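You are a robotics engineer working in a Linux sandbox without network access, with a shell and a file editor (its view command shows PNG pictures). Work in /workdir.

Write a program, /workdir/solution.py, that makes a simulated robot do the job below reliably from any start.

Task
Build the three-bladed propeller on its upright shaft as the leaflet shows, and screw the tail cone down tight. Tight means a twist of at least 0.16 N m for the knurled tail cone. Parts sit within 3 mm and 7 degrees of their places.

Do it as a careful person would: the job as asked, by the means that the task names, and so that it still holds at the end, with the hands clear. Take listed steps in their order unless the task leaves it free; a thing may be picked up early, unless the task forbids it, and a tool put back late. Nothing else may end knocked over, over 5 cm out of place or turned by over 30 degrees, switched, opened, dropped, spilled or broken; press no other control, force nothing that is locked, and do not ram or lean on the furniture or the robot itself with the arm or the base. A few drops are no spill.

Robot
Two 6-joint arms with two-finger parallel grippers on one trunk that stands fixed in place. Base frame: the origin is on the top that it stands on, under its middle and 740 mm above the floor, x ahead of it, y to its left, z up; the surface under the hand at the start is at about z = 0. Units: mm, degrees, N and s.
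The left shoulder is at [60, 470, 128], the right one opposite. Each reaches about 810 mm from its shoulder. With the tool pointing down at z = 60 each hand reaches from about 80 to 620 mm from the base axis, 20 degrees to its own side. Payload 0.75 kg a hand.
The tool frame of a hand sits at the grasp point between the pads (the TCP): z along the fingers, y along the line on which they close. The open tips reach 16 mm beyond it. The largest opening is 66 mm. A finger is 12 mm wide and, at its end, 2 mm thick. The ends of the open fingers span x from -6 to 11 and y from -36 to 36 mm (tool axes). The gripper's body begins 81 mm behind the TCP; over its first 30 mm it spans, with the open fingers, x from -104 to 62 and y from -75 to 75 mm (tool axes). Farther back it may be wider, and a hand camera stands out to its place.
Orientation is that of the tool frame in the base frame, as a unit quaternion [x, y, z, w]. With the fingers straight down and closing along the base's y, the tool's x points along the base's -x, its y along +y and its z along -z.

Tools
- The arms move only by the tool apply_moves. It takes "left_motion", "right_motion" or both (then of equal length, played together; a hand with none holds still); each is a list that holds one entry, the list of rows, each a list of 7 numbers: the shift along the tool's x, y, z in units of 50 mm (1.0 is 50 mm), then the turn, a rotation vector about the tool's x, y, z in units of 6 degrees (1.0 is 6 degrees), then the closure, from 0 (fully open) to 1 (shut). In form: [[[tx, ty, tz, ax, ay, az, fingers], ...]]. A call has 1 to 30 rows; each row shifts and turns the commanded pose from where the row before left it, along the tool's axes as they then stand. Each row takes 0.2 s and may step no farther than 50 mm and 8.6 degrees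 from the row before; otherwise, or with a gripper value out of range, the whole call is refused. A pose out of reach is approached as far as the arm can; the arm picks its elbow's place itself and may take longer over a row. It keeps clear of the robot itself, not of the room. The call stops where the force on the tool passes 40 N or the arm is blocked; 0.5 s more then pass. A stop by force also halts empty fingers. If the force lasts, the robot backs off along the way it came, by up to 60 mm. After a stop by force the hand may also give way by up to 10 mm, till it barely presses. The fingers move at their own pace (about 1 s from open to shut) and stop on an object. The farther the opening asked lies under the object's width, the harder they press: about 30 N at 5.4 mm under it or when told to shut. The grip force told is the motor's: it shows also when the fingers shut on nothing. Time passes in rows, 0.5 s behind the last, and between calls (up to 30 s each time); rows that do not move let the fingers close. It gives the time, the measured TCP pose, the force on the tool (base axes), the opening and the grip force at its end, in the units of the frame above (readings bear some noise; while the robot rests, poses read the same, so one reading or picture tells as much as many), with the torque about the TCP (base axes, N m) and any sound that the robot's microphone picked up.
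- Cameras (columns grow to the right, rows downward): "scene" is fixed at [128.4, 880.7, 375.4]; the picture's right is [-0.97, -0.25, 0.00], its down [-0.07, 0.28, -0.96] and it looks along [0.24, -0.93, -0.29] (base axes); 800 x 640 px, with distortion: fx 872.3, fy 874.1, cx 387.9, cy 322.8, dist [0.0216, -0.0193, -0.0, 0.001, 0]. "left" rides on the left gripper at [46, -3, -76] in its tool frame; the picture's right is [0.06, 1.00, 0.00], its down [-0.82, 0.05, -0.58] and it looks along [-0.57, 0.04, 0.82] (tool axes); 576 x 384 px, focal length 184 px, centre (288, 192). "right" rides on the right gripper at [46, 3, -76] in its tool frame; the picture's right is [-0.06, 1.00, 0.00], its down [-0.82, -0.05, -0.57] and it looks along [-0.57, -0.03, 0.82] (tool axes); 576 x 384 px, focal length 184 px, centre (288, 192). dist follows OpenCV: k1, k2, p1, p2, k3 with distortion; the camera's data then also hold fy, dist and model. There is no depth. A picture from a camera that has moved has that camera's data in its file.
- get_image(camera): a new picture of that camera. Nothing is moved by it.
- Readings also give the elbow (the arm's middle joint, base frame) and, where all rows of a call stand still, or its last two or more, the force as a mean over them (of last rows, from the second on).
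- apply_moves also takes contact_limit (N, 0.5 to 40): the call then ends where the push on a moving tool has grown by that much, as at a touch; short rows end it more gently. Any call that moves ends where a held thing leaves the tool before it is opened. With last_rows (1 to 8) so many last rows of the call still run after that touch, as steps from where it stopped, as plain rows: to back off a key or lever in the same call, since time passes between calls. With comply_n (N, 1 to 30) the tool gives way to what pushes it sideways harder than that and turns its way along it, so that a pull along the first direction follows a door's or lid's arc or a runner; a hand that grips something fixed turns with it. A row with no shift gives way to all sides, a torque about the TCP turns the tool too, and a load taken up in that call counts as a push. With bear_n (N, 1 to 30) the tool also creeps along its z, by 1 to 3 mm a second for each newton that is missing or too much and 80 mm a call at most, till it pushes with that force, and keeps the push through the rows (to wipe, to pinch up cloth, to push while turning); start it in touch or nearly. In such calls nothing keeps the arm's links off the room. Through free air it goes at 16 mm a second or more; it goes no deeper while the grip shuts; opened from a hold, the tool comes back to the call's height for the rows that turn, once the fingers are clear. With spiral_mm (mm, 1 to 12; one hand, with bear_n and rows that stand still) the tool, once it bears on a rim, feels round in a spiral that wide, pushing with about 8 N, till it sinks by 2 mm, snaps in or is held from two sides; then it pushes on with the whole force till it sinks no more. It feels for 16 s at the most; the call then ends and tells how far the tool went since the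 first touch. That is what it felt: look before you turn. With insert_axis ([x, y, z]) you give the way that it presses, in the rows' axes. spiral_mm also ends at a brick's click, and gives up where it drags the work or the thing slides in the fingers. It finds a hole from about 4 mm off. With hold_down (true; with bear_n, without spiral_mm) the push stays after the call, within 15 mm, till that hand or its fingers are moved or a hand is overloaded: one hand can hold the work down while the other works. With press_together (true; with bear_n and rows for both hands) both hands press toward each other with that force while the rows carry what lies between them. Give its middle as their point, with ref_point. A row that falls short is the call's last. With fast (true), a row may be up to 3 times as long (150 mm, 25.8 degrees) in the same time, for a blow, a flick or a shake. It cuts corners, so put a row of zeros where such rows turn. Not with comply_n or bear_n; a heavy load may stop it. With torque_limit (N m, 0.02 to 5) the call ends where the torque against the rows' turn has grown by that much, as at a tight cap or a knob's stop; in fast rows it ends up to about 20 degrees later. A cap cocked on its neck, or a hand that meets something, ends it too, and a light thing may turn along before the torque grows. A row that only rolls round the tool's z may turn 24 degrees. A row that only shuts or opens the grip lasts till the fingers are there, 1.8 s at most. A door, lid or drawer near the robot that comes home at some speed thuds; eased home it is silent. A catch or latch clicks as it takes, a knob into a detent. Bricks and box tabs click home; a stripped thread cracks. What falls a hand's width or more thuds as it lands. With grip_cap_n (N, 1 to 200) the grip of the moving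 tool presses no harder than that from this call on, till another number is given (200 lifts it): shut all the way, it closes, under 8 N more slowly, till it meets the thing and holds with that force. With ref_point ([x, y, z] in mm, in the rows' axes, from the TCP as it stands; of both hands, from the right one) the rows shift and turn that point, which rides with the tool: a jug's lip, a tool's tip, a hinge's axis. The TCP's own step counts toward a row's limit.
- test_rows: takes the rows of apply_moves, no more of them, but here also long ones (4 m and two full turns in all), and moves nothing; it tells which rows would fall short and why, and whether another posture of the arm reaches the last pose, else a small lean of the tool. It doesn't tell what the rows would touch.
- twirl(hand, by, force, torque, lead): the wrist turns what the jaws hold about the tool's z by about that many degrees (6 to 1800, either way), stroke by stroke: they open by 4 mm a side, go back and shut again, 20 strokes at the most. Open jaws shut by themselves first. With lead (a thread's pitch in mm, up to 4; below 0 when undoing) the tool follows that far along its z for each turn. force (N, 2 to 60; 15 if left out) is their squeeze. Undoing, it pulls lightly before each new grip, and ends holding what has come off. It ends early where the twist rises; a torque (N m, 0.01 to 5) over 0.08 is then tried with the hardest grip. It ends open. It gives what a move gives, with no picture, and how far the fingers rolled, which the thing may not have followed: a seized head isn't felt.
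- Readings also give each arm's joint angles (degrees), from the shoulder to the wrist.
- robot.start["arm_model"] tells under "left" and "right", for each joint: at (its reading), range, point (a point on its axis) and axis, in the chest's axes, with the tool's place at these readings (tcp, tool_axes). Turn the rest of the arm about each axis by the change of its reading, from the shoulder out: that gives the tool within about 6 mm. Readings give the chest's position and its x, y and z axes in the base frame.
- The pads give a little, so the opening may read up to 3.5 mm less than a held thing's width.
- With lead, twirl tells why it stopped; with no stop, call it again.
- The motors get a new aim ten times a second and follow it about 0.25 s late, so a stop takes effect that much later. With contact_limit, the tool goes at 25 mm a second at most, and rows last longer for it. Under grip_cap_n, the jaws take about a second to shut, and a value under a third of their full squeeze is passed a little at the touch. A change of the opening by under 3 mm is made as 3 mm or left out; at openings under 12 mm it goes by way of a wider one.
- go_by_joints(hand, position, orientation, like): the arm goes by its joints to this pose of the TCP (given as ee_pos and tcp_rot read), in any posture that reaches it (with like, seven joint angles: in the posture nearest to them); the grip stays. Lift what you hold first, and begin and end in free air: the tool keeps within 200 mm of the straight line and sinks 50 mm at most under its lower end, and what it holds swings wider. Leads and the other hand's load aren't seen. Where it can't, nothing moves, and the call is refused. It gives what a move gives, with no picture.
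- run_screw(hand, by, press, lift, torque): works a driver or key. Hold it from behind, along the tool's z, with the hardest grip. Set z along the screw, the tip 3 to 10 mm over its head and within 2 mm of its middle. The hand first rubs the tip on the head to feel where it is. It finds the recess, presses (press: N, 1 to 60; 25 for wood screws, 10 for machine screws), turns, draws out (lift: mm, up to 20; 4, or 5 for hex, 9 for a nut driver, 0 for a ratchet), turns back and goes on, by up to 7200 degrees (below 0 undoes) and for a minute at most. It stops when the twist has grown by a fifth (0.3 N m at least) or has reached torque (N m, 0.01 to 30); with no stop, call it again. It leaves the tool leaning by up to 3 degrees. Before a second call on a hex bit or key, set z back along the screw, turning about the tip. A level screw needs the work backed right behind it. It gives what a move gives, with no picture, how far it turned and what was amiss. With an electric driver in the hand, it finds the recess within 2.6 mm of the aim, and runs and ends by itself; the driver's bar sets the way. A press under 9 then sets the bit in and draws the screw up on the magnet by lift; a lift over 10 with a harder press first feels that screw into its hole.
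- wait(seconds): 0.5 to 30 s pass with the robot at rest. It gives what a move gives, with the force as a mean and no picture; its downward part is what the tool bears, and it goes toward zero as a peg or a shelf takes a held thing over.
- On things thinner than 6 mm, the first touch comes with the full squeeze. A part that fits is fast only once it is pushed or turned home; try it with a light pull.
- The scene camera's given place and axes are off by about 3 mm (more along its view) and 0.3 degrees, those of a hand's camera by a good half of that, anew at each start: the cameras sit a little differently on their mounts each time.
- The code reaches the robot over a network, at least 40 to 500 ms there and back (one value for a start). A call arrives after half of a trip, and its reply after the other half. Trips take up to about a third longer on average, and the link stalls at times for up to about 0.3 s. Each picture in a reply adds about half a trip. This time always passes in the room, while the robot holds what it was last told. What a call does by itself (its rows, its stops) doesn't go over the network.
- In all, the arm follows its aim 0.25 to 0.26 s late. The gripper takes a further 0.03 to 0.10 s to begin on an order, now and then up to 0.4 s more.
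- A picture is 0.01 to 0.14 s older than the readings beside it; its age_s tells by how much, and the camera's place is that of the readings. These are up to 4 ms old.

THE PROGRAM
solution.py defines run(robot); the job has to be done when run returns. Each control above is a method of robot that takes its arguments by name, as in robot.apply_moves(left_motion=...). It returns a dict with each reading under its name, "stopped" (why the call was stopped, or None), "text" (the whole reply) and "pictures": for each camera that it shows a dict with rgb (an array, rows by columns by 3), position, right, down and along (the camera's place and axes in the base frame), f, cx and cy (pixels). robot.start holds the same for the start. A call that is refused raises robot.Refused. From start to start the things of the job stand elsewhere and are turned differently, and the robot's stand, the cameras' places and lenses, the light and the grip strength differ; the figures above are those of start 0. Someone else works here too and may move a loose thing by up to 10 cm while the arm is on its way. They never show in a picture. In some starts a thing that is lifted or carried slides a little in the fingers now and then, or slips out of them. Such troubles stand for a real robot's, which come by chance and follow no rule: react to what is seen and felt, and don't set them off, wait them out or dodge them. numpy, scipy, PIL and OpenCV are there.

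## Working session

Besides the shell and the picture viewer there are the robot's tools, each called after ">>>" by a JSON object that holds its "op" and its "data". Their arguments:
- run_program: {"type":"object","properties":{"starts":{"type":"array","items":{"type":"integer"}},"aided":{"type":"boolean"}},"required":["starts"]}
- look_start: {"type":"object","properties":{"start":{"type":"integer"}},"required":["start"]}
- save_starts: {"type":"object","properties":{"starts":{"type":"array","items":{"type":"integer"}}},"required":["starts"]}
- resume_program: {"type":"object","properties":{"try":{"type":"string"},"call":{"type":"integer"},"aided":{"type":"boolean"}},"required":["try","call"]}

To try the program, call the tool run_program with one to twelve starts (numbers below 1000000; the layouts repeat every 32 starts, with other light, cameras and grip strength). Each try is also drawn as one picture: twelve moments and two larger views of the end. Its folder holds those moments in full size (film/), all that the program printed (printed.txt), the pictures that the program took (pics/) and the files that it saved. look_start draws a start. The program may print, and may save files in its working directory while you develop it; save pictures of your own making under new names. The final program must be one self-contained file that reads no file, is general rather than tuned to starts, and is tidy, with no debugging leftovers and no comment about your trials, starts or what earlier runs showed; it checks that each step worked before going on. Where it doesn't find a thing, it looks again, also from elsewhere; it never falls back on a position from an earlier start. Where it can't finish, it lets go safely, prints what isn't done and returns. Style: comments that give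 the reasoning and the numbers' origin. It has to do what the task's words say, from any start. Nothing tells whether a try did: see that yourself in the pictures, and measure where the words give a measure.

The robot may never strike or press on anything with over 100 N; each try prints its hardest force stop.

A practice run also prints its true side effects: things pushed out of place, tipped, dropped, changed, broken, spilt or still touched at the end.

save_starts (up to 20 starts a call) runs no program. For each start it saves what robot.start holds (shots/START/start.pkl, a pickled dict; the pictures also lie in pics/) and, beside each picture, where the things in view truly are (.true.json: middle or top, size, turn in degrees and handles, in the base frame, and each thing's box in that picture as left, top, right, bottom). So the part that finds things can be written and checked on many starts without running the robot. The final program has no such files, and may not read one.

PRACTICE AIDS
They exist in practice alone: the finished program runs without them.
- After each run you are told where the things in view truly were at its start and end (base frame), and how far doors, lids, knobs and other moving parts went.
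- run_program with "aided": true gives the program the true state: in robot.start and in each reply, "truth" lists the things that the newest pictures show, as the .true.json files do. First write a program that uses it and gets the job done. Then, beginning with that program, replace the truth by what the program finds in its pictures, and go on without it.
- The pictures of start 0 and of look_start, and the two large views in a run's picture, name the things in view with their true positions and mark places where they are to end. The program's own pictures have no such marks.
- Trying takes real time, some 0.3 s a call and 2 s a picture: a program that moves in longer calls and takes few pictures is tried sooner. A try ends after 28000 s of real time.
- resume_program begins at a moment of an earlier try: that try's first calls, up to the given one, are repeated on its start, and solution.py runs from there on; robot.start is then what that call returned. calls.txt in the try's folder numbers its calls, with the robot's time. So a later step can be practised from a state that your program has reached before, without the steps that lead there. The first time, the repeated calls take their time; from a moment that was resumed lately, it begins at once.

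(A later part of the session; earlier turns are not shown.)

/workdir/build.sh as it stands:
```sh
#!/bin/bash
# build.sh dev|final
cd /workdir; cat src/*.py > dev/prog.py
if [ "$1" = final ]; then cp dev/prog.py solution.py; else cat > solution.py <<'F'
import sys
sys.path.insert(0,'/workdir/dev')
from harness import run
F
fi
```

```bash
cd /workdir; cat dev/harness.py; cat dev/exp.py; cat dev/sum.sh; ./build.sh dev; cat solution.py
```

```text
import sys,os,json,pickle,time,traceback,glob
os.environ['OMP_NUM_THREADS']=os.environ['OPENBLAS_NUM_THREADS']='1'
from rec import *
import prog,dbg
from dbg import *
cv2.setNumThreads(1)
prog.Job=Job=Builder
R=None;J=None;PICS=[];LOG=None
def log(*a):
    R.t=R.last.get('time_s',R.__dict__.get('tt',0));R.tt=R.t
    print(f"[{R.base+R.n} {R.t:.0f}s]",*a,file=LOG)
def checkpoint(j,tag=''):
    r=j.arms[0].robot
    for a in j.arms:a.robot=None
    pickle.dump(j,open(f'ck_{R.base+R.n}.pkl','wb'))
    for a in j.arms:a.robot=r
    log('CHECKPOINT',R.base+R.n,tag)
def shot(view,label,items=None,centre=None,h=70,z=3):
    j=J;arm=view.arm;tool=view.pose@invert(arm.mount)
    if items is None:
        items=[(s,j.bench.board if s in (BOARD,STANDS) else j.bench.block,(255,0,255)) for s in (BOARD,BLOCK,STEELWORK,STANDS)]+[(p.shape,p.pose if p.in_hand is None else tool@p.in_hand,(0,255,255)) for p in j.bench.parts if p.in_hand is None or p is arm.load]
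    c=carry(tool,(3,0,24)) if centre is None else centre
    os.makedirs('v',exist_ok=True)
    cv2.imwrite(f'v/{view.n:04d}_{label}.jpg',lab(draw(view,items,z,(c,h)),f'{view.n} {label}')[...,::-1],[cv2.IMWRITE_JPEG_QUALITY,93])
def wrap(cls,name,after):
    f=getattr(cls,name);static=isinstance(cls.__dict__[name],staticmethod)
    def g(*a,**k):
        r=f(*a,**k);after(r,*a,**k);return r
    setattr(cls,name,staticmethod(g) if static else g)
def before(cls,name,fn):
    f=getattr(cls,name);static=isinstance(cls.__dict__[name],staticmethod)
    def g(*a,**k): fn(*a,**k);return f(*a,**k)
    setattr(cls,name,staticmethod(g) if static else g)
def aview(v,arm,p): v.arm=arm;v.n=R.base+R.n
wrap(Arm,'view',aview)
wrap(Arm,'locate',lambda r,arm,v,l:(not r or abs(arm.play).max()>.9) and log('locate',arm.side,r,'play',arm.play))
wrap(Scout,'look',lambda v,j,arm:shot(v,'look'))
wrap(Scout,'sight',lambda r,j,p,vs:(log('sight',p.kind,f'{p.score:.2f}',desc(p.pose)),[shot(v,'sight',centre=p.middle,h=50,z=4) for v in vs]))
wrap(Builder,'in_place',lambda r,j,vs,p:r or log('NOT IN PLACE',p.kind))
wrap(Scout,'gauge',lambda v,j,arm,**k:(log('gauge',f'{arm.load.score:.2f}',arm.load.in_hand[:3,3].round(1),rotvec((arm.load.in_hand@invert(getattr(arm.load,'first',arm.load.in_hand)))[:3,:3]).round(1)),shot(v,'gauge'),arm.load.__dict__.setdefault('first',arm.load.in_hand)))
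wrap(Scout,'take_stock',lambda r,j,vs:(log('stock board',j.bench.board[:2,3].round(),'leaflet',j.bench.leaflet),[log('   ',p.kind,f'{p.score:.2f}',desc(p.pose)) for p in j.bench.parts if not p.fitted]))
wrap(Handler,'let_go',lambda r,*a:[p.__dict__.pop('first',0) for p in J.bench.parts])
LAST=[None]
def amiss(r,arm,seat):
    if LAST[0]!=R.n: log('miss',r.round(1))
    LAST[0]=R.n
wrap(Builder,'miss',amiss)
wrap(Builder,'find_on_stack',lambda r,j,vs,kind,seat:log('on_stack',kind,f'{r[0]:.2f}',gap(seat,r[1]).round(1)))
wrap(Builder,'follow_hub',lambda r,j,*a:r and log(f'hub {r:.1f} -> {j.heading:.1f}'))
wrap(Builder,'find_cone',lambda r,j,arm,p:log(f'cone {r:.2f} score {p.score:.2f}',(p.pose-j.bench.block)[:2,3],'hand',(arm.pose-p.pose)[:3,3]))
wrap(Builder,'check_stack',lambda r,j,vs,kind:(log('stack',[(p.kind[:4],bool(p.home)) for p in j.bench.stack if p.kind==kind]),[shot(v,'stack',centre=j.bench.block[:3,3]+(0,0,80),h=70) for v in vs]))
def pdesc(p):
    T=p.goal;return f"{p.part.kind} {p.arm.side} cost {p.cost:.1f} at {p.part.pose[:3,3].round()} lean {angle_between(T[:3,2],-UP):.0f} grip {angle_between(p.grip[:3,2],-UP):.0f}"
before(Handler,'set_down',lambda j,a,r:log('set_down',desc(r)))
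before(Handler,'put_aside',lambda j,a:log('PUT ASIDE'))
wrap(Planner,'allowed_pick',lambda p,*a:log('=== PLAN',p and pdesc(p)))
wrap(Arm,'allowed',lambda r,arm,T:r or log('BARRED',arm.side,arm.barred[-1].round()))
wrap(Bench,'stray_area',lambda r,b,v:r>150 and log('stray',r))
wrap(Builder,'snug',lambda r,arm:log(f'snug {r:.3f} roll {arm.joints[5]:.1f}'))
wrap(Bench,'follow_board',lambda r,b,v:log('BOARD',desc(b.board)))
wrap(Handler,'pick',lambda r,j,_,p:log('picked',r,r and f'lean {angle_between(p.pose[:3,2],-UP):.0f} grip {angle_between(_.part.in_hand[:3,2],-UP):.0f}'))
before(Builder,'advance',lambda j,k:checkpoint(j,k))
before(Builder,'recover',lambda j,k,n:(log('RECOVER',k,n),checkpoint(j,'recover')))
before(Builder,'retake',lambda j,p:log('RETAKE',p.kind))
before(Builder,'start_on',lambda j,a:log('start_on'))
before(Arm,'feel_for_hole',lambda a:log('SPIRAL'))
wrap(Arm,'play_rows',lambda r,arm,*a,**k:(r or R.last.get('sound') or 'heard' in R.last['text'] or 'microphone' in R.last['text']) and log('STOP',r,[l for l in R.last['text'].split('\n') if 'sound' in l or 'heard' in l or 'microphone' in l]))
wrap(Arm,'roll',lambda r,arm,to,*a,**k:k and log('roll',r,f'{arm.joints[5]:.1f} twist {arm.twist:.3f} F',R.last[arm.side+'_wrist_force']))
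wrap(Arm,'settle',lambda r,arm,goal,point=(0,0,16),*a,**k:r or log('settle',r,gap(arm.pose,goal,point).round(1)))
wrap(Arm,'grip',lambda r,arm,half:half==0 and log('grip',arm.side,half,'->',arm.half,R.last[arm.side+'_grasp_force']))
wrap(Scout,'travel',lambda r,j,arm,q,*a,**k:(abs(arm.joints-q).max()>2.5) and log('travel',arm.side,arm.joints-q))
wrap(Bench,'move_block',lambda r,b,T:log('BLOCK',gap(b.board,T)[[0,1,5]].round(1)))
def tinit(self,*a): Exception.__init__(self,*a);log('TROUBLE',*a)
Trouble.__init__=tinit
def run(robot):
    global R,J,LOG
    R=Rec(robot);R.base=0;LOG=open('log.txt','w',buffering=1);t=time.time()
    import exp
    try:
        if 'scene' not in robot.start.get('pictures',{}):
            run_,n=open('/workdir/dev/resume.txt').read().split();R.base=int(n)
            J=pickle.load(open(f'/workdir/runs/{run_}/ck_{n}.pkl','rb'))
            J.bench.__dict__.setdefault('block',J.bench.board)
            for a in J.arms:
                a.robot=R;a.__dict__.setdefault('told_error',np.zeros(3))
                if np.ndim(a.force)==0:a.force=np.zeros(3)
            for a in J.arms:
                if a.side+'_ee_pos' in robot.start: assert length(a.read[:3,3]-robot.start[a.side+'_ee_pos'])<8,('DIVERGED',a.read[:3,3],robot.start[a.side+'_ee_pos'])
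        else: J=Builder(R);getattr(exp,'RAW',0) or J.first_survey()
        exp.main(J,R)
    except Exception: traceback.print_exc(file=LOG);traceback.print_exc(limit=-2,file=sys.stdout)
    log('wall',time.time()-t,'robot',R.wall,'cpu',time.process_time())
from harness import *
class Enough(Exception): pass
N=[0]
def count(j,k,n):
    N[0]+=1
    if N[0]>7: raise Enough()
before(Builder,'recover',count)
def torque_test(j):
    part=j.bench.stack[-1];part=[p for p in j.bench.stack if p.kind=='cone'][0]
    arm,seat=j.retake(part);j.take_hold(arm,part);arm.roll(arm.joints[5]);q0=arm.joints[5]
    for i in range(14):
        arm.send([arm.aim@turn(2,1)]*4)
        log('TQ',i+1,f'lag {joints_for(arm.side,arm.aim)[5]-arm.joints[5]:.2f} moved {arm.joints[5]-q0:.2f} twist {arm.twist:.3f}',R.last['text'].split('time_s')[0],[l for l in R.last['text'].split('\n')[1:] if not l.startswith(('left','right','chest'))])
    j.let_go(arm,5)
def main(j,R):
    try:
        j.build();print('BUILT')
    except Trouble as t: print('GIVEN UP',t,j.remaining())
    except Enough: print('ENOUGH')
    j.stand_clear()
def main(j,R):
    try:
        if os.path.exists('/workdir/dev/recover_first') and R.base: j.recover(j.remaining()[0],0)
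        j.build();print('BUILT')
    except Trouble as t: print('GIVEN UP',t,j.remaining())
    except Enough: print('ENOUGH')
    j.stand_clear()
#!/bin/bash
for d in /workdir/runs/$1_start*; do echo "== $(basename $d) spiral $(grep -c SPIRAL $d/log.txt) locF $(grep -c 'locate.*False' $d/log.txt) settleF $(grep -c 'settle False' $d/log.txt) travel $(grep -c '] travel' $d/log.txt) setdown $(grep -c set_down $d/log.txt) $(tail -1 $d/log.txt | cut -d']' -f2 | awk '{printf "wall %d cpu %d",$2,$6}')"; grep -E "TROUBLE|BARRED|RETAKE|snug|stray|BOARD|BLOCK|STOP|PUT ASIDE|Error" $d/log.txt | grep -v "STOP stopped.*torque" | cut -c1-130; done
import sys
sys.path.insert(0,'/workdir/dev')
from harness import run
```

```bash
cd /workdir; cat src/g_build.py
```

```text
# -------------------------------------------------------------------------- assembling

SEAT_HEIGHTS = {'bearing': 38, 'washer': 66, 'dowelled half': 70, 'vane': 84.8,
                'toothed half': 82, 'cone': 103}
MOUTHS = {'vane': -6.8, 'toothed half': 10}  # where a bore begins, if not at the origin
DOWEL_TOP = 89.4
SHAFT_STEP = 99  # where the thread ends and the shaft widens
HUB = ('dowelled half', 'vane', 'toothed half')
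HEADING = -90  # the leaflet's view from above has one blade along the board, to the right
ON_STACK = .42  # of its edges, a part on the stack shows over 0.55, an absent one 0.25
STILL_THERE = .27  # one that later parts half hide still shows 0.38, an empty place 0.15
STROKE = 150  # the wrist rolls this far to either side
PITCH = 1.25  # of the cone's thread
TWIST = .22  # N m: the 0.16 asked, and a third more for what rubs
SURELY_TIGHT = .25  # as read at rest, when the wrist's own friction shows by up to 0.09


def entry(kind):
    """How high over its seat a part is when its bore meets the shaft's or dowel's end."""
    top = DOWEL_TOP if kind == 'vane' else SHAFT_TOP
    return top - SEAT_HEIGHTS[kind] - MOUTHS.get(kind, 0)


def heading_of(pose):
    return np.arctan2(pose[1, 0], pose[0, 0]) / DEG


def within_third(angle):
    """The hub looks the same after a third of a turn."""
    return (angle + 60) % 120 - 60


class Builder(Handler):
    """Puts the parts on the shaft and checks how they sit."""

    def __init__(self, robot):
        super().__init__(robot)
        self.heading = HEADING  # of the hub, which turns freely till the cone is tight

    @property
    def askew(self):
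        return abs(within_third(self.heading - HEADING))

    @property
    def loads(self):
        return [(arm.load.shape, arm.pose @ arm.load.in_hand) for arm in self.arms if arm.load]

    @property
    def hub(self):
        return [p for p in self.bench.stack if p.kind in HUB and p.in_hand is None]

    def about_shaft(self, angle):
        return self.bench.block @ turn(2, angle) @ invert(self.bench.block)

    def seats(self, kind, taken=None):
        """The poses in which the next part of this kind may go on the shaft."""
        seat = self.bench.block @ shift(z=SEAT_HEIGHTS[kind]) @ turn(2, self.heading)
        if kind != 'vane':
            return [seat]
        taken = [p for p in self.bench.stack if p.kind == kind] if taken is None else taken
        return [s for s in seat @ THIRDS @ shift(DOWEL_CIRCLE)
                if all(length((s - p.pose)[:2, 3]) > 10 for p in taken)]

    def look_at_stack(self, count):
        return self.look_at(carry(self.bench.block, (0, 0, SHAFT_TOP - 10)), count)

    def note_spin(self, spin):
        self.heading += spin
        for part in self.hub:
            part.pose = self.about_shaft(spin) @ part.pose

    def follow_hub(self, views, spins=(0,)):
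        """Measures how far the hub has turned, trying from each of the spins; returns that."""
        if not self.hub:
            return 0
        about = carry(self.bench.block, (0, 0, SEAT_HEIGHTS['vane']))

        def fitted(spin, views, blurs, hiding):
            shapes = [(p.shape, self.about_shaft(spin) @ p.pose) for p in self.hub]
            targets = [Target(view, *own, None,
                              self.loads + [s for s in shapes if hiding and s is not own])
                       for view in views for own in shapes]
            step, share, information = fit(targets, about, spread(.3, .3, .5, .3, .3, 3), blurs)
            return share, spin + step[5], information[5, 5]

        spin = max(fitted(spin, views[:1], (4, 2.5, 1.5), False) for spin in spins)[1]
        _, spin, information = fitted(spin, views, (2, 1.3, 1), True)
        if information < 2.5:  # the bare dowelled half gives 4, a hub behind a blade 1
            return 0
        self.note_spin(spin)
        return spin

    def in_place(self, views, part):
        """Whether a part of the stack still shows where it was."""
        others = [(STEELWORK, self.bench.block)] + self.loads + [
            (p.shape, p.pose) for p in self.bench.stack if p is not part]
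        return refine(views, part.kind, part.pose, spread(.4, .4, .5, 1, 1, 1),
                      (2, 1.3, 1, .7), others)[1] > STILL_THERE

    def find_on_stack(self, views, kind, seat):
        """The share of edges and the pose of the best fit of a part at or over this seat."""
        others = [(STEELWORK, self.bench.block)] + [
            (p.shape, p.pose) for p in self.bench.stack if p.kind != kind]

        def fitted(height, spin):
            return refine(views, kind, shift(z=height) @ seat @ turn(2, spin),
                          spread(.4, .4, 2, 3, 3, 5), (2.5, 1.5, 1, .7), others)[::-1]

        share, pose = fitted(0, 0)
        if share < .75:
            share, pose = best_of(fitted(height, 0) for height in np.arange(0, entry(kind), 4))
        # A toothed half that is down has the heading of the hub.
        if kind == 'dowelled half' or kind == 'toothed half' and gap(seat, pose)[2] > 5:
            height = gap(seat, pose)[2]
            share, pose = best_of(fitted(height, spin) for spin in range(-60, 60, 10))
        return share, pose

    def check_stack(self, views, kind):
        """Lists the parts of this kind that are truly on the stack, and whether they are home."""
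        self.follow_hub(views, range(-60, 60, 6))
        self.bench.parts = [p for p in self.bench.parts if not (p.fitted and p.kind == kind)]
        for seat in self.seats(kind):
            share, pose = self.find_on_stack(views, kind, seat)
            if share > ON_STACK:
                part = Part(kind, pose, share)
                part.fitted = True
                # A vane droops by 6 degrees till the toothed half clamps it.
                tilt = angle_between(pose[:3, 2], UP) - 5 * (kind == 'vane')
                part.home = gap(seat, pose)[2] < 3 and tilt < 6 and kind != 'cone'
                if kind == 'dowelled half':
                    self.heading = heading_of(invert(self.bench.block) @ pose)
                if kind == 'toothed half':
                    part.home &= self.askew < 3.5
                self.bench.parts.append(part)
        gone = [p for p in self.hub if not self.in_place(views, p)]
        if len(gone) < len(self.hub):  # a half that doesn't show is then only hidden
            gone = [p for p in gone if p.kind == 'vane']
        self.bench.parts = [p for p in self.bench.parts if p not in gone]

    def choose_seat(self, arm):
        part = arm.load
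        costs, places = rate_seats(self.bench, arm, part, self.seats(part.kind),
                                   invert(part.in_hand)[None])
        if not np.isfinite(costs[0]):
            raise Trouble(f'the {part.kind} sits too much askew in the fingers')
        return places[0]

    @staticmethod
    def miss(arm, seat):
        """The step from the seat to the held part, at the mouth of its bore."""
        return gap(seat, arm.pose @ arm.load.in_hand, (0, 0, MOUTHS.get(arm.load.kind, 0)))

    def line_up(self, arm, seat, height):
        """Holds the part this high over its seat; returns the seat as it now stands."""
        part = arm.load
        mouth = (0, 0, MOUTHS.get(part.kind, 0))
        for _ in range(4):
            arm.settle(shift(z=height) @ seat @ invert(part.in_hand),
                       carry(part.in_hand, mouth), height=2)
            view = self.gauge(arm)
            if part.kind in HUB:
                seat = self.about_shaft(self.follow_hub([view])) @ seat
            miss = self.miss(arm, seat)
            if length(miss[:2]) < .8 and length(miss[3:5]) < 2.5:
                break
            if arm.resting:
                height = miss[2] + 3
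        return seat

    def start_on(self, arm):
        """Gets the held part's bore over the end of the shaft or dowel; returns its seat."""
        part = arm.load
        top = entry(part.kind)
        # On the rim a part reads up to 1 mm low; the cone slips on by only 4 mm.
        entered, well_in = (top - 2, top - 3) if part.kind == 'cone' else (top - 3, top - 5)
        for attempt in range(4):
            for _ in range(3):  # on the way the part may shift, and another seat be better
                seat = self.choose_seat(arm)
                over = shift(z=SHAFT_TOP + 20 - seat[2, 3]) @ seat @ invert(part.in_hand)
                step = gap(arm.pose, over)
                if length(step[:2]) < 12 and length(step[3:]) < 20:
                    break
                self.rise(arm)
                self.go(arm, over)
                self.gauge(arm)
            arm.line(shift(z=top + 8) @ seat @ invert(part.in_hand), 5)
            seat = self.line_up(arm, seat, top + 5.5)
            for _ in range(6):
                arm.sink(.5)
                if self.miss(arm, seat)[2] < well_in:
                    break
            if attempt and self.miss(arm, seat)[2] > entered:
                arm.feel_for_hole()
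            self.gauge(arm, pressed=True)
            miss = self.miss(arm, seat)
            if miss[2] < entered and length(miss[:2]) < 7:  # the hub may turn along with a vane
                part.fitted, part.pose = True, seat
                return seat
            arm.ease()
            arm.lift(max(top + 12 - miss[2], 8))
        raise Trouble(f'the {part.kind} does not go on')

    def lower(self, arm, seat, height):
        """Aims the held part 4 mm under this height over its seat, which is as hard as it
        can be pushed without sliding in the fingers. Returns whether it got there."""
        arm.line(shift(z=height - 4) @ seat @ invert(arm.load.in_hand), 3, free=False)
        for _ in range(2):
            if self.miss(arm, seat)[2] > height + 2:
                arm.wiggle()
                arm.sink(.4)
        self.gauge(arm, pressed=True)
        return self.miss(arm, seat)[2] < height + 3

    def mesh_teeth(self, arm, seat):
        """Lowers the toothed half till its teeth, 10 mm long, are between the roots. The
        hub would turn along under it, so it is lifted to try a little to either side."""
        for offset in (0, 1.5, -1.5, 3, -3, 5, -5):
            if self.lower(arm, seat @ turn(2, offset), 2):
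                return seat @ turn(2, offset)
            arm.line(shift(z=14) @ seat @ invert(arm.load.in_hand), 3, free=False)
            seat = self.about_shaft(self.follow_hub([self.gauge(arm)], (0, -6, 6))) @ seat
        return seat

    def point_blade(self, arm):
        """Turns the hub to the leaflet's heading by the held toothed half, whose teeth
        carry it round. What the wrist's range leaves over is for another grip."""
        for _ in range(6):
            self.follow_hub([self.look(arm)], (0, -6, 6, -12, 12))
            spin = np.clip(within_third(HEADING - self.heading), -15, 15)
            goal = self.about_shaft(spin) @ arm.pose
            if abs(spin) < 1.5 or np.isinf(self.bench.strain(arm, arm.joints_at(goal))):
                break
            arm.line(goal, free=False)
            self.note_spin(spin)

    def push_home(self, arm, seat):
        """Slides the held part down to its seat. If it stays caught at the shaft's step,
        that is because the hand leans on it; it slips down when the fingers open."""
        part = arm.load
        step = SHAFT_STEP - seat[2, 3]
        if part.kind == 'toothed half':
            seat = self.mesh_teeth(arm, seat)
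        if (part.kind in ('vane', 'toothed half') or self.miss(arm, seat)[2] < step - 4
                or self.lower(arm, seat, step - 5)):
            self.lower(arm, seat, 0)
        if part.kind == 'toothed half' and self.miss(arm, seat)[2] < 5:
            self.point_blade(arm)
        self.let_go(arm, 3.5 if part.kind == 'toothed half' else SPARE)

    def retake(self, part):
        """Brings an open hand round a part on the stack; returns the arm and the seat."""
        kind, ways = part.kind, GRIPS[part.kind]
        costs, places = zip(*(rate_seats(self.bench, arm, part, [part.pose]) for arm in self.arms))
        costs = np.array(costs) + ways.costs
        which, grip = np.unravel_index(costs.argmin(), costs.shape)
        if not np.isfinite(costs.min()):
            raise Trouble(f'no way to get at the {kind} on the shaft')
        arm, part.pose = self.arms[which], places[which][grip]
        goal = part.pose @ ways.poses[grip]
        self.make_way(arm)
        arm.grip(ways.half + (3.5 if kind == 'toothed half' else SPARE))
        self.go(arm, shift(z=SHAFT_TOP + 55 - goal[2, 3]) @ goal)
        self.look(arm)
        for height in (20, 0):
            arm.line(shift(z=height) @ goal, 5)
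            self.look(arm)
        arm.settle(goal, across=1, height=1, rounds=5)
        seats = np.concatenate([s @ ways.symmetries for s in self.seats(kind, ())])
        return arm, min(seats, key=lambda seat: length(gap(seat, part.pose)))

    def find_cone(self, arm, part):
        """The height of the cone over its seat, seen from the open hand around it."""
        view = self.look(arm)
        seat = self.seats('cone')[0]
        part.pose, part.score = refine([view], 'cone', shift(z=gap(seat, part.pose)[2]) @ seat,
                                       spread(.3, .3, 3, .5, .5, .1))
        if part.score < .35:
            raise Trouble('the cone is not on the shaft')
        self.follow_hub([view], (0, -6, 6))
        if self.askew > 5:
            raise Trouble('the hub has turned')
        return gap(seat, part.pose)[2]

    @staticmethod
    def snug(arm):
        """Turns the held cone on degree by degree; returns the twist that it took. With
        a weak grip the pads slip, and hold best once in some 15 degrees."""
        twists = [0, 0]
        while len(twists) < 32 and twists[-2] < SURELY_TIGHT + .07:
            arm.send([arm.aim @ turn(2, 1)] * 3)
            twists = sorted([*twists, arm.twist])
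        return twists[-2]  # the highest reading may be noise

    def screw(self, arm, part):
        """Turns the cone down, stroke by stroke, and then tight."""

        def around(height):
            """Upright round the knurled band, the fingertips 3 mm over its lower edge."""
            return (shift(*self.bench.block[:2, 3], SEAT_HEIGHTS['cone'] + height + 3 + TIP)
                    @ turn(2, heading_of(arm.pose @ DOWN)) @ DOWN)

        arm.settle(around(part.pose[2, 3] - SEAT_HEIGHTS['cone']), across=1.5)
        stopped, binds, snugs, heights = False, 0, 0, [np.inf] * 2
        for stroke in range(24):  # nine would do
            arm.roll(-STROKE)
            height = self.find_cone(arm, part)
            heights.append(height)
            arm.settle(around(height), across=.9, height=1.2, rounds=4)
            self.take_hold(arm, part)
            # Heights read up to 2 mm too much. If the pads slip, no twist stops the stroke.
            if height < 4 and (stopped or heights[-3] - height < .6):
                # Each further try asks a little less, for the grip may be too weak.
                part.home = self.snug(arm) > max(SURELY_TIGHT - .02 * snugs, .2)
                snugs += 1
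            if not part.home:
                if height > entry('cone') - 6:  # a light push, till the thread has caught
                    arm.sink(min(.8 + .3 * stroke, 2))
                start = arm.joints[5]
                stopped = arm.roll(STROKE, 3 if stopped else 10, torque_limit=TWIST)
                turned = arm.joints[5] - start
                if stopped and turned < 15 and height > 4:  # the thread is crossed
                    binds += 1
                    arm.roll(-STROKE - 15, 5)
                height -= PITCH * turned / 360
            self.let_go(arm, 5)
            part.pose = shift(z=height) @ self.seats('cone')[0]
            if part.home:
                return
            if binds > 3:
                break
        raise Trouble('the cone does not come tight')

    def advance(self, kind):
        """Takes one step toward having another part of this kind home."""
        part = next((p for p in self.bench.stack if p.kind == kind and not p.home), None)
        if part is not None:
            arm, seat = self.retake(part)
            if kind != 'cone':
                self.take_hold(arm, part)
        else:
            arm = self.fetch(kind)
            if arm is None:
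                return
            part, seat = arm.load, self.start_on(arm)
            if kind == 'cone':
                self.let_go(arm, 5)
        count = len(self.bench.stack)
        if kind == 'cone':
            self.screw(arm, part)
        else:
            self.push_home(arm, seat)
            part.pose = seat
        self.rise(arm)
        views = self.look_at_stack(1)
        if kind == 'cone':
            self.follow_hub(views, (0, -6, 6))
        else:
            self.check_stack(views, kind)
        if len(self.bench.stack) < count:
            raise Trouble('a part has come off the stack')

    def fetch(self, kind):
        """Picks up a loose part. Returns the arm if that can seat it; if not, the part is
        set down in a better place or attitude."""
        planners = [Planner(self.bench, self.arms, part, self.seats(kind))
                    for part in self.bench.parts if part.kind == kind and not part.fitted]
        if not planners:
            raise Trouble(f'no {kind} is to be seen')
        plan, planner = min(((p.pick(self.arms), p) for p in planners), key=lambda p: p[0].cost)
        if not np.isfinite(plan.cost):  # from afar it may only have looked that way
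            self.sight(plan.part, self.look_at(plan.part.middle, 3))
            plan = planner.pick(self.arms)
        if not np.isfinite(plan.cost):
            raise Trouble(f'no way to take the {kind}')
        if not self.pick(planner, plan.arm):
            return None
        rest = planner.rest(plan.arm)
        if rest is None:
            return plan.arm
        self.set_down(plan.arm, rest)
        return None

    def recover(self, kind, number):
        """Frees the hands after a step has failed, and finds out how things stand."""
        for arm in self.arms:
            self.withdraw(arm)
        self.check_stack(self.look_at_stack(2), kind)
        for part in self.bench.stack:
            if part.kind == 'toothed half' and self.askew > 3.5:
                part.home = False  # it is taken once more, to turn the hub back
        if sum(p.kind == kind for p in self.bench.stack) < STOCK[kind]:
            self.survey(number)

    def remaining(self):
        return [kind for kind, count in STOCK.items()
                if sum(p.kind == kind and p.home for p in self.bench.parts) < count]

    def build(self):
        """Works through the leaflet. Setting a part down counts as one of its tries."""
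        tries, surveys = dict.fromkeys(STOCK, 0), dict.fromkeys(STOCK, 0)
        troubled = False
        while self.remaining():
            kind = self.remaining()[0]
            tries[kind] += 1
            if tries[kind] > 12 + 2 * STOCK[kind]:
                raise Trouble(f'too many tries for the {kind}')
            try:
                if troubled:
                    surveys[kind] += 1
                    self.recover(kind, surveys[kind] - 1)
                    troubled = False
                if self.remaining()[:1] == [kind]:
                    self.advance(kind)
            except Trouble as trouble:
                print('Starting over on a part:', trouble)
                troubled = True

    def stand_clear(self):
        for arm in self.arms:
            try:
                self.withdraw(arm)
                self.park(arm)
            except Trouble as trouble:
                print(f'The {arm.side} hand is not clear:', trouble)


def run(robot):
    builder = Builder(robot)
    try:
        builder.first_survey()
        builder.build()
        print('The propeller is built and its tail cone is tight.')
    except Trouble as trouble:
        print(f'Given up: {trouble}. Not done:', ', '.join(builder.remaining()))
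    builder.stand_clear()
```

>>> {"op": "run_program", "data": {"starts": [100,101,102,103,104,105,106,107,108,109,110,111]}}

```text
start 100: the program ran to its end; ended at 1147 s after 676 calls; force stops 0; side effects: none; picture: runs/036_start100/film.png
truly, at the start (base frame, mm): flanged stern bearing middle [258.0, 209.0, 20.0], turned -8.0 degrees; red thrust washer middle [220.0, 130.0, 22.0], turned -90.0 degrees; dowelled hub half middle [435.0, -79.0, 18.0], turned -107.0 degrees; propeller vane middle [131.0, -184.0, 6.0], turned -25.0 degrees; propeller vane middle [151.0, 111.0, 13.0], turned 173.0 degrees; propeller vane middle [373.0, -247.0, 30.0], turned -90.0 degrees; toothed hub half middle [392.0, 91.0, 22.0], turned 12.0 degrees; knurled tail cone middle [369.0, -161.0, 26.0], turned 125.0 degrees; blue shaft block middle [270.0, -75.0, 64.0], turned -90.0 degrees; propeller board middle [295.0, -75.0, 18.0], turned -90.0 degrees; propeller leaflet middle [578.0, -105.0, 133.0], turned -90.0 degrees; yellow duster middle [279.0, 406.0, 13.0], its own corners [[166.0, 330.0, 1.0], [383.0, 336.0, 1.0], [379.0, 491.0, 1.0], [178.0, 490.0, 1.0]], 40% lying open
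truly, at the end (base frame, mm): flanged stern bearing middle [270.0, -74.0, 52.0], turned -141.0 degrees; dowelled hub half middle [270.0, -75.0, 81.0], turned -90.0 degrees; propeller vane middle [270.0, -121.0, 85.0], turned -90.0 degrees; propeller vane middle [230.0, -51.0, 85.0], turned 150.0 degrees; propeller vane middle [311.0, -51.0, 85.0], turned 30.0 degrees; toothed hub half middle [270.0, -75.0, 92.0], turned 150.0 degrees; knurled tail cone middle [270.0, -75.0, 122.0], turned -34.0 degrees; yellow duster middle [279.0, 406.0, 13.0], its own corners [[166.0, 330.0, 1.0], [383.0, 336.0, 1.0], [379.0, 491.0, 1.0], [178.0, 490.0, 1.0]], 40% lying open; propeller leaflet middle [578.0, -105.0, 133.0], turned -90.0 degrees; propeller board middle [295.0, -75.0, 18.0], turned -90.0 degrees; blue shaft block middle [270.0, -75.0, 64.0], turned -90.0 degrees
Starting over on a part: stopped in row 6 (right hand): the held thing left the tool
Starting over on a part: stopped in row 9 (left hand): the held thing left the tool
Starting over on a part: stopped in row 7 (left hand): the held thing left the tool
BUILT

start 101: the program ran to its end; ended at 875 s after 475 calls; force stops 0; side effects: none; picture: runs/036_start101/film.png
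truly, at the start (base frame, mm): flanged stern bearing middle [363.0, 224.0, 26.0], turned 176.0 degrees; red thrust washer middle [270.0, 180.0, 22.0], turned -90.0 degrees; dowelled hub half middle [360.0, 105.0, 29.0], turned -90.0 degrees; propeller vane middle [241.0, -275.0, 15.0], turned -2.0 degrees; propeller vane middle [219.0, 58.0, 17.0], turned -86.0 degrees; propeller vane middle [394.0, -222.0, 18.0], turned 81.0 degrees; toothed hub half middle [462.0, -15.0, 22.0], turned -19.0 degrees; knurled tail cone middle [491.0, -93.0, 14.0], turned -86.0 degrees; blue shaft block middle [320.0, -25.0, 64.0], turned -90.0 degrees; propeller board middle [345.0, -25.0, 18.0], turned -90.0 degrees; propeller leaflet middle [630.0, -32.0, 133.0], turned -90.0 degrees; yellow duster middle [328.0, 456.0, 13.0], its own corners [[216.0, 380.0, 1.0], [433.0, 386.0, 1.0], [429.0, 541.0, 1.0], [228.0, 540.0, 1.0]], 40% lying open
truly, at the end (base frame, mm): flanged stern bearing middle [320.0, -25.0, 52.0], turned 157.0 degrees; dowelled hub half middle [320.0, -25.0, 81.0], turned -91.0 degrees; propeller vane middle [362.0, -2.0, 85.0], turned 29.0 degrees; propeller vane middle [319.0, -72.0, 85.0], turned -92.0 degrees; propeller vane middle [280.0, -1.0, 85.0], turned 149.0 degrees; toothed hub half middle [320.0, -25.0, 92.0], turned 29.0 degrees; knurled tail cone middle [320.0, -25.0, 122.0], turned 153.0 degrees; propeller leaflet middle [630.0, -32.0, 133.0], turned -90.0 degrees; blue shaft block middle [320.0, -25.0, 64.0], turned -90.0 degrees; propeller board middle [345.0, -25.0, 18.0], turned -90.0 degrees
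BUILT

start 102: the program ran to its end; ended at 1146 s after 633 calls; force stops 0; side effects: none; picture: runs/036_start102/film.png
truly, at the start (base frame, mm): flanged stern bearing middle [297.0, 342.0, 26.0], turned 5.0 degrees; red thrust washer middle [270.0, 280.0, 22.0], turned -90.0 degrees; dowelled hub half middle [464.0, 301.0, 23.0], turned -101.0 degrees; propeller vane middle [194.0, -86.0, 9.0], turned 64.0 degrees; propeller vane middle [336.0, -152.0, 18.0], turned -106.0 degrees; propeller vane middle [451.0, -118.0, 18.0], turned 72.0 degrees; toothed hub half middle [484.0, 30.0, 18.0], turned -2.0 degrees; knurled tail cone middle [418.0, 155.0, 26.0], turned -79.0 degrees; blue shaft block middle [320.0, 75.0, 64.0], turned -90.0 degrees; propeller board middle [345.0, 75.0, 18.0], turned -90.0 degrees; propeller leaflet middle [628.0, 93.0, 133.0], turned -92.0 degrees; yellow duster middle [329.0, 556.0, 13.0], its own corners [[216.0, 480.0, 1.0], [433.0, 486.0, 1.0], [429.0, 641.0, 1.0], [228.0, 640.0, 1.0]], 40% lying open
truly, at the end (base frame, mm): flanged stern bearing middle [322.0, 73.0, 52.0], turned -25.0 degrees; dowelled hub half middle [322.0, 73.0, 81.0], turned -90.0 degrees; propeller vane middle [281.0, 97.0, 85.0], turned 149.0 degrees; propeller vane middle [363.0, 97.0, 85.0], turned 29.0 degrees; propeller vane middle [321.0, 26.0, 85.0], turned -91.0 degrees; toothed hub half middle [322.0, 73.0, 92.0], turned -91.0 degrees; knurled tail cone middle [321.0, 73.0, 122.0], turned -114.0 degrees; yellow duster middle [329.0, 556.0, 13.0], its own corners [[216.0, 480.0, 1.0], [433.0, 486.0, 1.0], [429.0, 641.0, 1.0], [228.0, 640.0, 1.0]], 40% lying open; propeller leaflet middle [628.0, 93.0, 133.0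], turned -92.0 degrees; blue shaft block middle [321.0, 73.0, 64.0], turned -90.0 degrees; propeller board middle [346.0, 74.0, 18.0], turned -90.0 degrees
Starting over on a part: stopped in row 7 (left hand): the held thing left the tool
Starting over on a part: stopped in row 20 (right hand): the held thing left the tool
BUILT

start 103: the program ran to its end; ended at 944 s after 476 calls; force stops 0; side effects: none; picture: runs/036_start103/film.png
truly, at the start (base frame, mm): flanged stern bearing middle [349.0, 305.0, 26.0], turned -47.0 degrees; red thrust washer middle [270.0, 280.0, 22.0], turned -90.0 degrees; dowelled hub half middle [420.0, 119.0, 23.0], turned -2.0 degrees; propeller vane middle [204.0, -167.0, 13.0], turned -140.0 degrees; propeller vane middle [345.0, -118.0, 18.0], turned 75.0 degrees; propeller vane middle [347.0, -30.0, 18.0], turned -176.0 degrees; toothed hub half middle [485.0, 46.0, 18.0], turned -72.0 degrees; knurled tail cone middle [427.0, 255.0, 26.0], turned -65.0 degrees; blue shaft block middle [320.0, 75.0, 64.0], turned -90.0 degrees; propeller board middle [345.0, 75.0, 18.0], turned -90.0 degrees; propeller leaflet middle [630.0, 63.0, 133.0], turned -90.0 degrees; yellow duster middle [329.0, 556.0, 13.0], its own corners [[216.0, 480.0, 1.0], [433.0, 486.0, 1.0], [429.0, 641.0, 1.0], [228.0, 640.0, 1.0]], 40% lying open
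truly, at the end (base frame, mm): flanged stern bearing middle [321.0, 74.0, 52.0], turned -78.0 degrees; dowelled hub half middle [321.0, 74.0, 81.0], turned 31.0 degrees; propeller vane middle [361.0, 98.0, 85.0], turned 30.0 degrees; propeller vane middle [321.0, 27.0, 85.0], turned -89.0 degrees; propeller vane middle [279.0, 97.0, 85.0], turned 151.0 degrees; toothed hub half middle [321.0, 74.0, 92.0], turned -90.0 degrees; knurled tail cone middle [321.0, 75.0, 122.0], turned -90.0 degrees; yellow duster middle [329.0, 556.0, 13.0], its own corners [[216.0, 480.0, 1.0], [433.0, 486.0, 1.0], [429.0, 641.0, 1.0], [228.0, 640.0, 1.0]], 40% lying open; blue shaft block middle [321.0, 75.0, 64.0], turned -90.0 degrees; propeller board middle [345.0, 75.0, 18.0], turned -90.0 degrees; propeller leaflet middle [630.0, 63.0, 133.0], turned -90.0 degrees
BUILT

start 104: the program ran to its end; ended at 817 s after 481 calls; force stops 0; side effects: none; picture: runs/036_start104/film.png
truly, at the start (base frame, mm): flanged stern bearing middle [234.0, 284.0, 14.0], turned -1.0 degrees; red thrust washer middle [270.0, 180.0, 22.0], turned -90.0 degrees; dowelled hub half middle [366.0, 110.0, 29.0], turned -41.0 degrees; propeller vane middle [197.0, 52.0, 10.0], turned 62.0 degrees; propeller vane middle [343.0, -197.0, 30.0], turned -90.0 degrees; propeller vane middle [465.0, 152.0, 15.0], turned 20.0 degrees; toothed hub half middle [360.0, 190.0, 22.0], turned -90.0 degrees; knurled tail cone middle [492.0, 31.0, 14.0], turned 112.0 degrees; blue shaft block middle [320.0, -25.0, 64.0], turned -90.0 degrees; propeller board middle [345.0, -25.0, 18.0], turned -90.0 degrees; propeller leaflet middle [625.0, -25.0, 133.0], turned -90.0 degrees;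 yellow duster middle [328.0, 456.0, 13.0], its own corners [[216.0, 380.0, 1.0], [433.0, 386.0, 1.0], [429.0, 541.0, 1.0], [228.0, 540.0, 1.0]], 40% lying open
truly, at the end (base frame, mm): flanged stern bearing middle [321.0, -26.0, 52.0], turned -100.0 degrees; red thrust washer middle [321.0, -26.0, 68.0], turned -1.0 degrees; dowelled hub half middle [320.0, -26.0, 81.0], turned 30.0 degrees; propeller vane middle [361.0, -3.0, 85.0], turned 29.0 degrees; propeller vane middle [280.0, -2.0, 85.0], turned 150.0 degrees; propeller vane middle [321.0, -73.0, 85.0], turned -90.0 degrees; toothed hub half middle [321.0, -26.0, 92.0], turned -90.0 degrees; knurled tail cone middle [321.0, -26.0, 122.0], turned -105.0 degrees; yellow duster middle [328.0, 456.0, 13.0], its own corners [[216.0, 380.0, 1.0], [433.0, 386.0, 1.0], [429.0, 541.0, 1.0], [228.0, 540.0, 1.0]], 40% lying open; propeller leaflet middle [625.0, -25.0, 133.0], turned -90.0 degrees; blue shaft block middle [321.0, -26.0, 64.0], turned -90.0 degrees; propeller board middle [345.0, -26.0, 18.0], turned -90.0 degrees
BUILT

start 105: the program ran to its end; ended at 912 s after 478 calls; force stops 0; side effects: none; picture: runs/036_start105/film.png
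truly, at the start (base frame, mm): flanged stern bearing middle [254.0, 163.0, 26.0], turned 177.0 degrees; red thrust washer middle [270.0, 280.0, 22.0], turned -90.0 degrees; dowelled hub half middle [467.0, 262.0, 23.0], turned 161.0 degrees; propeller vane middle [181.0, -62.0, 6.0], turned 1.0 degrees; propeller vane middle [343.0, -97.0, 30.0], turned -90.0 degrees; propeller vane middle [425.0, 84.0, 18.0], turned 106.0 degrees; toothed hub half middle [360.0, 290.0, 22.0], turned -90.0 degrees; knurled tail cone middle [512.0, 185.0, 14.0], turned -9.0 degrees; blue shaft block middle [320.0, 75.0, 64.0], turned -90.0 degrees; propeller board middle [345.0, 75.0, 18.0], turned -90.0 degrees; propeller leaflet middle [625.0, 75.0, 133.0], turned -90.0 degrees; yellow duster middle [328.0, 556.0, 13.0], its own corners [[216.0, 480.0, 1.0], [433.0, 486.0, 1.0], [429.0, 641.0, 1.0], [228.0, 640.0, 1.0]], 40% lying open
truly, at the end (base frame, mm): flanged stern bearing middle [321.0, 74.0, 52.0], turned 179.0 degrees; red thrust washer middle [321.0, 75.0, 68.0], turned -107.0 degrees; dowelled hub half middle [321.0, 75.0, 81.0], turned 149.0 degrees; propeller vane middle [362.0, 97.0, 85.0], turned 28.0 degrees; propeller vane middle [320.0, 28.0, 85.0], turned -92.0 degrees; propeller vane middle [281.0, 99.0, 85.0], turned 149.0 degrees; toothed hub half middle [321.0, 75.0, 92.0], turned -91.0 degrees; knurled tail cone middle [321.0, 75.0, 122.0], turned -58.0 degrees; yellow duster middle [328.0, 556.0, 13.0], its own corners [[216.0, 480.0, 1.0], [433.0, 486.0, 1.0], [429.0, 641.0, 1.0], [228.0, 640.0, 1.0]], 40% lying open; propeller leaflet middle [625.0, 75.0, 133.0], turned -90.0 degrees; blue shaft block middle [321.0, 75.0, 64.0], turned -90.0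 degrees; propeller board middle [345.0, 75.0, 18.0], turned -90.0 degrees
BUILT

start 106: the program ran to its end; ended at 929 s after 513 calls; force stops 0; side effects: none; picture: runs/036_start106/film.png
truly, at the start (base frame, mm): flanged stern bearing middle [311.0, 337.0, 26.0], turned -41.0 degrees; red thrust washer middle [270.0, 280.0, 22.0], turned -90.0 degrees; dowelled hub half middle [481.0, 146.0, 19.0], turned 104.0 degrees; propeller vane middle [207.0, -92.0, 12.0], turned 60.0 degrees; propeller vane middle [321.0, -97.0, 21.0], turned 19.0 degrees; propeller vane middle [464.0, 38.0, 17.0], turned 52.0 degrees; toothed hub half middle [438.0, 305.0, 22.0], turned -45.0 degrees; knurled tail cone middle [345.0, 272.0, 26.0], turned 159.0 degrees; blue shaft block middle [320.0, 75.0, 64.0], turned -90.0 degrees; propeller board middle [345.0, 75.0, 18.0], turned -90.0 degrees; propeller leaflet middle [626.0, 93.0, 133.0], turned -89.0 degrees; yellow duster middle [328.0, 556.0, 13.0], its own corners [[216.0, 480.0, 1.0], [433.0, 486.0, 1.0], [429.0, 641.0, 1.0], [228.0, 640.0, 1.0]], 40% lying open
truly, at the end (base frame, mm): flanged stern bearing middle [321.0, 74.0, 52.0], turned -71.0 degrees; dowelled hub half middle [321.0, 75.0, 81.0], turned -90.0 degrees; propeller vane middle [280.0, 98.0, 85.0], turned 151.0 degrees; propeller vane middle [321.0, 28.0, 85.0], turned -90.0 degrees; propeller vane middle [361.0, 99.0, 85.0], turned 30.0 degrees; toothed hub half middle [321.0, 75.0, 92.0], turned -90.0 degrees; knurled tail cone middle [321.0, 75.0, 122.0], turned -110.0 degrees; yellow duster middle [328.0, 556.0, 13.0], its own corners [[216.0, 480.0, 1.0], [433.0, 486.0, 1.0], [429.0, 641.0, 1.0], [228.0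, 640.0, 1.0]], 40% lying open; propeller leaflet middle [626.0, 93.0, 133.0], turned -89.0 degrees; blue shaft block middle [321.0, 75.0, 64.0], turned -90.0 degrees; propeller board middle [346.0, 75.0, 18.0], turned -90.0 degrees
BUILT

start 107: the program ran to its end; ended at 926 s after 472 calls; force stops 0; side effects: none; picture: runs/036_start107/film.png
truly, at the start (base frame, mm): flanged stern bearing middle [197.0, 42.0, 26.0], turned -96.0 degrees; red thrust washer middle [220.0, 130.0, 22.0], turned -90.0 degrees; dowelled hub half middle [308.0, 81.0, 27.0], turned -90.0 degrees; propeller vane middle [243.0, -259.0, 18.0], turned -6.0 degrees; propeller vane middle [394.0, 179.0, 18.0], turned 53.0 degrees; propeller vane middle [398.0, -244.0, 18.0], turned -108.0 degrees; toothed hub half middle [370.0, -59.0, 22.0], turned 90.0 degrees; knurled tail cone middle [379.0, 56.0, 26.0], turned -163.0 degrees; blue shaft block middle [270.0, -75.0, 64.0], turned -90.0 degrees; propeller board middle [295.0, -75.0, 18.0], turned -90.0 degrees; propeller leaflet middle [561.0, 0.0, 133.0], turned -88.0 degrees; yellow duster middle [278.0, 406.0, 13.0], its own corners [[166.0, 330.0, 1.0], [383.0, 336.0, 1.0], [379.0, 491.0, 1.0], [178.0, 490.0, 1.0]], 40% lying open
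truly, at the end (base frame, mm): flanged stern bearing middle [270.0, -74.0, 52.0], turned -114.0 degrees; red thrust washer middle [271.0, -74.0, 68.0], turned -80.0 degrees; dowelled hub half middle [270.0, -74.0, 81.0], turned 148.0 degrees; propeller vane middle [312.0, -52.0, 85.0], turned 29.0 degrees; propeller vane middle [269.0, -121.0, 85.0], turned -92.0 degrees; propeller vane middle [231.0, -50.0, 85.0], turned 148.0 degrees; toothed hub half middle [270.0, -74.0, 92.0], turned 148.0 degrees; knurled tail cone middle [270.0, -74.0, 122.0], turned 17.0 degrees; yellow duster middle [278.0, 406.0, 13.0], its own corners [[166.0, 330.0, 1.0], [383.0, 336.0, 1.0], [379.0, 491.0, 1.0], [178.0, 490.0, 1.0]], 40% lying open; propeller board middle [295.0, -75.0, 18.0], turned -90.0 degrees; blue shaft block middle [270.0, -74.0, 64.0], turned -90.0 degrees; propeller leaflet middle [561.0, 0.0, 133.0], turned -88.0 degrees
BUILT

start 108: the program ran to its end; ended at 829 s after 507 calls; force stops 0; side effects: none; picture: runs/036_start108/film.png
truly, at the start (base frame, mm): flanged stern bearing middle [396.0, 208.0, 26.0], turned -147.0 degrees; red thrust washer middle [270.0, 180.0, 22.0], turned -90.0 degrees; dowelled hub half middle [421.0, 42.0, 23.0], turned 76.0 degrees; propeller vane middle [216.0, -238.0, 14.0], turned -38.0 degrees; propeller vane middle [342.0, -204.0, 18.0], turned -52.0 degrees; propeller vane middle [486.0, -167.0, 10.0], turned -106.0 degrees; toothed hub half middle [478.0, -50.0, 20.0], turned -162.0 degrees; knurled tail cone middle [407.0, 151.0, 26.0], turned -166.0 degrees; blue shaft block middle [320.0, -25.0, 64.0], turned -90.0 degrees; propeller board middle [345.0, -25.0, 18.0], turned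 -90.0 degrees; propeller leaflet middle [628.0, -28.0, 133.0], turned -90.0 degrees; yellow duster middle [328.0, 456.0, 13.0], its own corners [[216.0, 380.0, 1.0], [433.0, 386.0, 1.0], [429.0, 541.0, 1.0], [228.0, 540.0, 1.0]], 40% lying open
truly, at the end (base frame, mm): flanged stern bearing middle [321.0, -25.0, 52.0], turned -169.0 degrees; red thrust washer middle [321.0, -25.0, 68.0], turned -101.0 degrees; dowelled hub half middle [320.0, -25.0, 81.0], turned 29.0 degrees; propeller vane middle [319.0, -71.0, 85.0], turned -92.0 degrees; propeller vane middle [280.0, 0.0, 85.0], turned 149.0 degrees; propeller vane middle [362.0, -2.0, 85.0], turned 29.0 degrees; toothed hub half middle [321.0, -25.0, 92.0], turned 148.0 degrees; knurled tail cone middle [320.0, -25.0, 122.0], turned -130.0 degrees; yellow duster middle [328.0, 456.0, 13.0], its own corners [[216.0, 380.0, 1.0], [433.0, 386.0, 1.0], [429.0, 541.0, 1.0], [228.0, 540.0, 1.0]], 40% lying open; red tape gun middle [344.0, 729.0, 29.0], turned 10.0 degrees; propeller leaflet middle [628.0, -28.0, 133.0], turned -90.0 degrees; blue shaft block middle [320.0, -25.0, 64.0], turned -90.0 degrees; propeller board middle [345.0, -25.0, 18.0], turned -90.0 degrees
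BUILT

start 109: the program ran to its end; ended at 934 s after 555 calls; force stops 0; side effects: none; picture: runs/036_start109/film.png
truly, at the start (base frame, mm): flanged stern bearing middle [304.0, 338.0, 26.0], turned -63.0 degrees; red thrust washer middle [270.0, 280.0, 22.0], turned -90.0 degrees; dowelled hub half middle [430.0, 166.0, 23.0], turned 6.0 degrees; propeller vane middle [221.0, 104.0, 16.0], turned -96.0 degrees; propeller vane middle [332.0, -132.0, 18.0], turned 83.0 degrees; propeller vane middle [431.0, 63.0, 18.0], turned 177.0 degrees; toothed hub half middle [443.0, 294.0, 22.0], turned -161.0 degrees; knurled tail cone middle [377.0, 308.0, 26.0], turned 90.0 degrees; blue shaft block middle [320.0, 75.0, 64.0], turned -90.0 degrees; propeller board middle [345.0, 75.0, 18.0], turned -90.0 degrees; propeller leaflet middle [611.0, 86.0, 133.0], turned -94.0 degrees; yellow duster middle [329.0, 556.0, 13.0], its own corners [[216.0, 480.0, 1.0], [433.0, 486.0, 1.0], [429.0, 641.0, 1.0], [228.0, 640.0, 1.0]], 40% lying open
truly, at the end (base frame, mm): flanged stern bearing middle [321.0, 75.0, 52.0], turned -92.0 degrees; red thrust washer middle [320.0, 75.0, 68.0], turned -99.0 degrees; dowelled hub half middle [321.0, 75.0, 81.0], turned 41.0 degrees; propeller vane middle [330.0, 29.0, 84.0], turned -79.0 degrees; propeller vane middle [360.0, 101.0, 87.0], turned 29.0 degrees; propeller vane middle [276.0, 89.0, 84.0], turned 163.0 degrees; toothed hub half middle [443.0, 294.0, 22.0], turned -161.0 degrees; knurled tail cone middle [377.0, 308.0, 26.0], turned 90.0 degrees; yellow duster middle [329.0, 556.0, 13.0], its own corners [[216.0, 480.0, 1.0], [433.0, 486.0, 1.0], [429.0, 641.0, 1.0], [228.0, 640.0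, 1.0]], 40% lying open; propeller leaflet middle [611.0, 86.0, 133.0], turned -94.0 degrees; blue shaft block middle [320.0, 75.0, 64.0], turned -90.0 degrees; propeller board middle [345.0, 75.0, 18.0], turned -90.0 degrees
Starting over on a part: a part has come off the stack
Starting over on a part: no vane is to be seen
Starting over on a part: the vane is not where it was
Starting over on a part: the vane is not where it was
Starting over on a part: the vane is not where it was
Starting over on a part: no vane is to be seen
Starting over on a part: no vane is to be seen
Starting over on a part: no vane is to be seen
ENOUGH

start 110: the program ran to its end; ended at 1016 s after 590 calls; force stops 0; side effects: none; picture: runs/036_start110/film.png
truly, at the start (base frame, mm): flanged stern bearing middle [342.0, -24.0, 26.0], turned 75.0 degrees; red thrust washer middle [270.0, 280.0, 22.0], turned -90.0 degrees; dowelled hub half middle [454.0, -14.0, 23.0], turned 38.0 degrees; propeller vane middle [298.0, -107.0, 18.0], turned 168.0 degrees; propeller vane middle [376.0, -200.0, 16.0], turned -167.0 degrees; propeller vane middle [452.0, 160.0, 15.0], turned -177.0 degrees; toothed hub half middle [461.0, 82.0, 22.0], turned -96.0 degrees; knurled tail cone middle [440.0, 250.0, 26.0], turned -86.0 degrees; blue shaft block middle [320.0, 75.0, 64.0], turned -90.0 degrees; propeller board middle [345.0, 75.0, 18.0], turned -90.0 degrees; propeller leaflet middle [616.0, 183.0, 133.0], turned -89.0 degrees
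truly, at the end (base frame, mm): flanged stern bearing middle [321.0, 74.0, 52.0], turned 77.0 degrees; dowelled hub half middle [320.0, 74.0, 81.0], turned 29.0 degrees; propeller vane middle [362.0, 96.0, 85.0], turned 28.0 degrees; propeller vane middle [281.0, 98.0, 85.0], turned 148.0 degrees; propeller vane middle [319.0, 27.0, 85.0], turned -91.0 degrees; toothed hub half middle [321.0, 74.0, 92.0], turned -91.0 degrees; knurled tail cone middle [320.0, 74.0, 122.0], turned -77.0 degrees; yellow duster middle [328.0, 556.0, 13.0], its own corners [[216.0, 480.0, 1.0], [433.0, 486.0, 1.0], [429.0, 641.0, 1.0], [228.0, 640.0, 1.0]], 40% lying open; propeller leaflet middle [616.0, 183.0, 133.0], turned -89.0 degrees; blue shaft block middle [320.0, 74.0, 64.0], turned -90.0 degrees; propeller board middle [345.0, 74.0, 18.0], turned -90.0 degrees
Starting over on a part: stopped in row 9 (left hand): the held thing left the tool
BUILT

start 111: the program ran to its end; ended at 935 s after 487 calls; force stops 0; side effects: none; picture: runs/036_start111/film.png
truly, at the start (base frame, mm): flanged stern bearing middle [228.0, 231.0, 26.0], turned -29.0 degrees; red thrust washer middle [270.0, 180.0, 22.0], turned -90.0 degrees; dowelled hub half middle [436.0, -39.0, 23.0], turned 54.0 degrees; propeller vane middle [191.0, -243.0, 6.0], turned 107.0 degrees; propeller vane middle [343.0, -197.0, 30.0], turned -90.0 degrees; propeller vane middle [440.0, 48.0, 18.0], turned 154.0 degrees; toothed hub half middle [478.0, 198.0, 18.0], turned -7.0 degrees; knurled tail cone middle [417.0, 131.0, 26.0], turned 98.0 degrees; blue shaft block middle [320.0, -25.0, 64.0], turned -90.0 degrees; propeller board middle [345.0, -25.0, 18.0], turned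 -90.0 degrees; propeller leaflet middle [621.0, -33.0, 133.0], turned -91.0 degrees; yellow duster middle [328.0, 456.0, 13.0], its own corners [[216.0, 380.0, 1.0], [433.0, 386.0, 1.0], [429.0, 541.0, 1.0], [228.0, 540.0, 1.0]], 40% lying open
truly, at the end (base frame, mm): flanged stern bearing middle [320.0, -24.0, 52.0], turned -38.0 degrees; dowelled hub half middle [321.0, -25.0, 81.0], turned 29.0 degrees; propeller vane middle [362.0, -2.0, 85.0], turned 28.0 degrees; propeller vane middle [280.0, 0.0, 85.0], turned 149.0 degrees; toothed hub half middle [321.0, -25.0, 92.0], turned -91.0 degrees; knurled tail cone middle [320.0, -24.0, 122.0], turned -142.0 degrees; yellow duster middle [328.0, 456.0, 13.0], its own corners [[216.0, 380.0, 1.0], [433.0, 386.0, 1.0], [429.0, 541.0, 1.0], [228.0, 540.0, 1.0]], 40% lying open; red tape gun middle [344.0, 729.0, 29.0], turned 10.0 degrees; propeller leaflet middle [621.0, -33.0, 133.0], turned -91.0 degrees; blue shaft block middle [320.0, -24.0, 64.0], turned -90.0 degrees; propeller board middle [345.0, -25.0, 18.0], turned -90.0 degrees
BUILT
```

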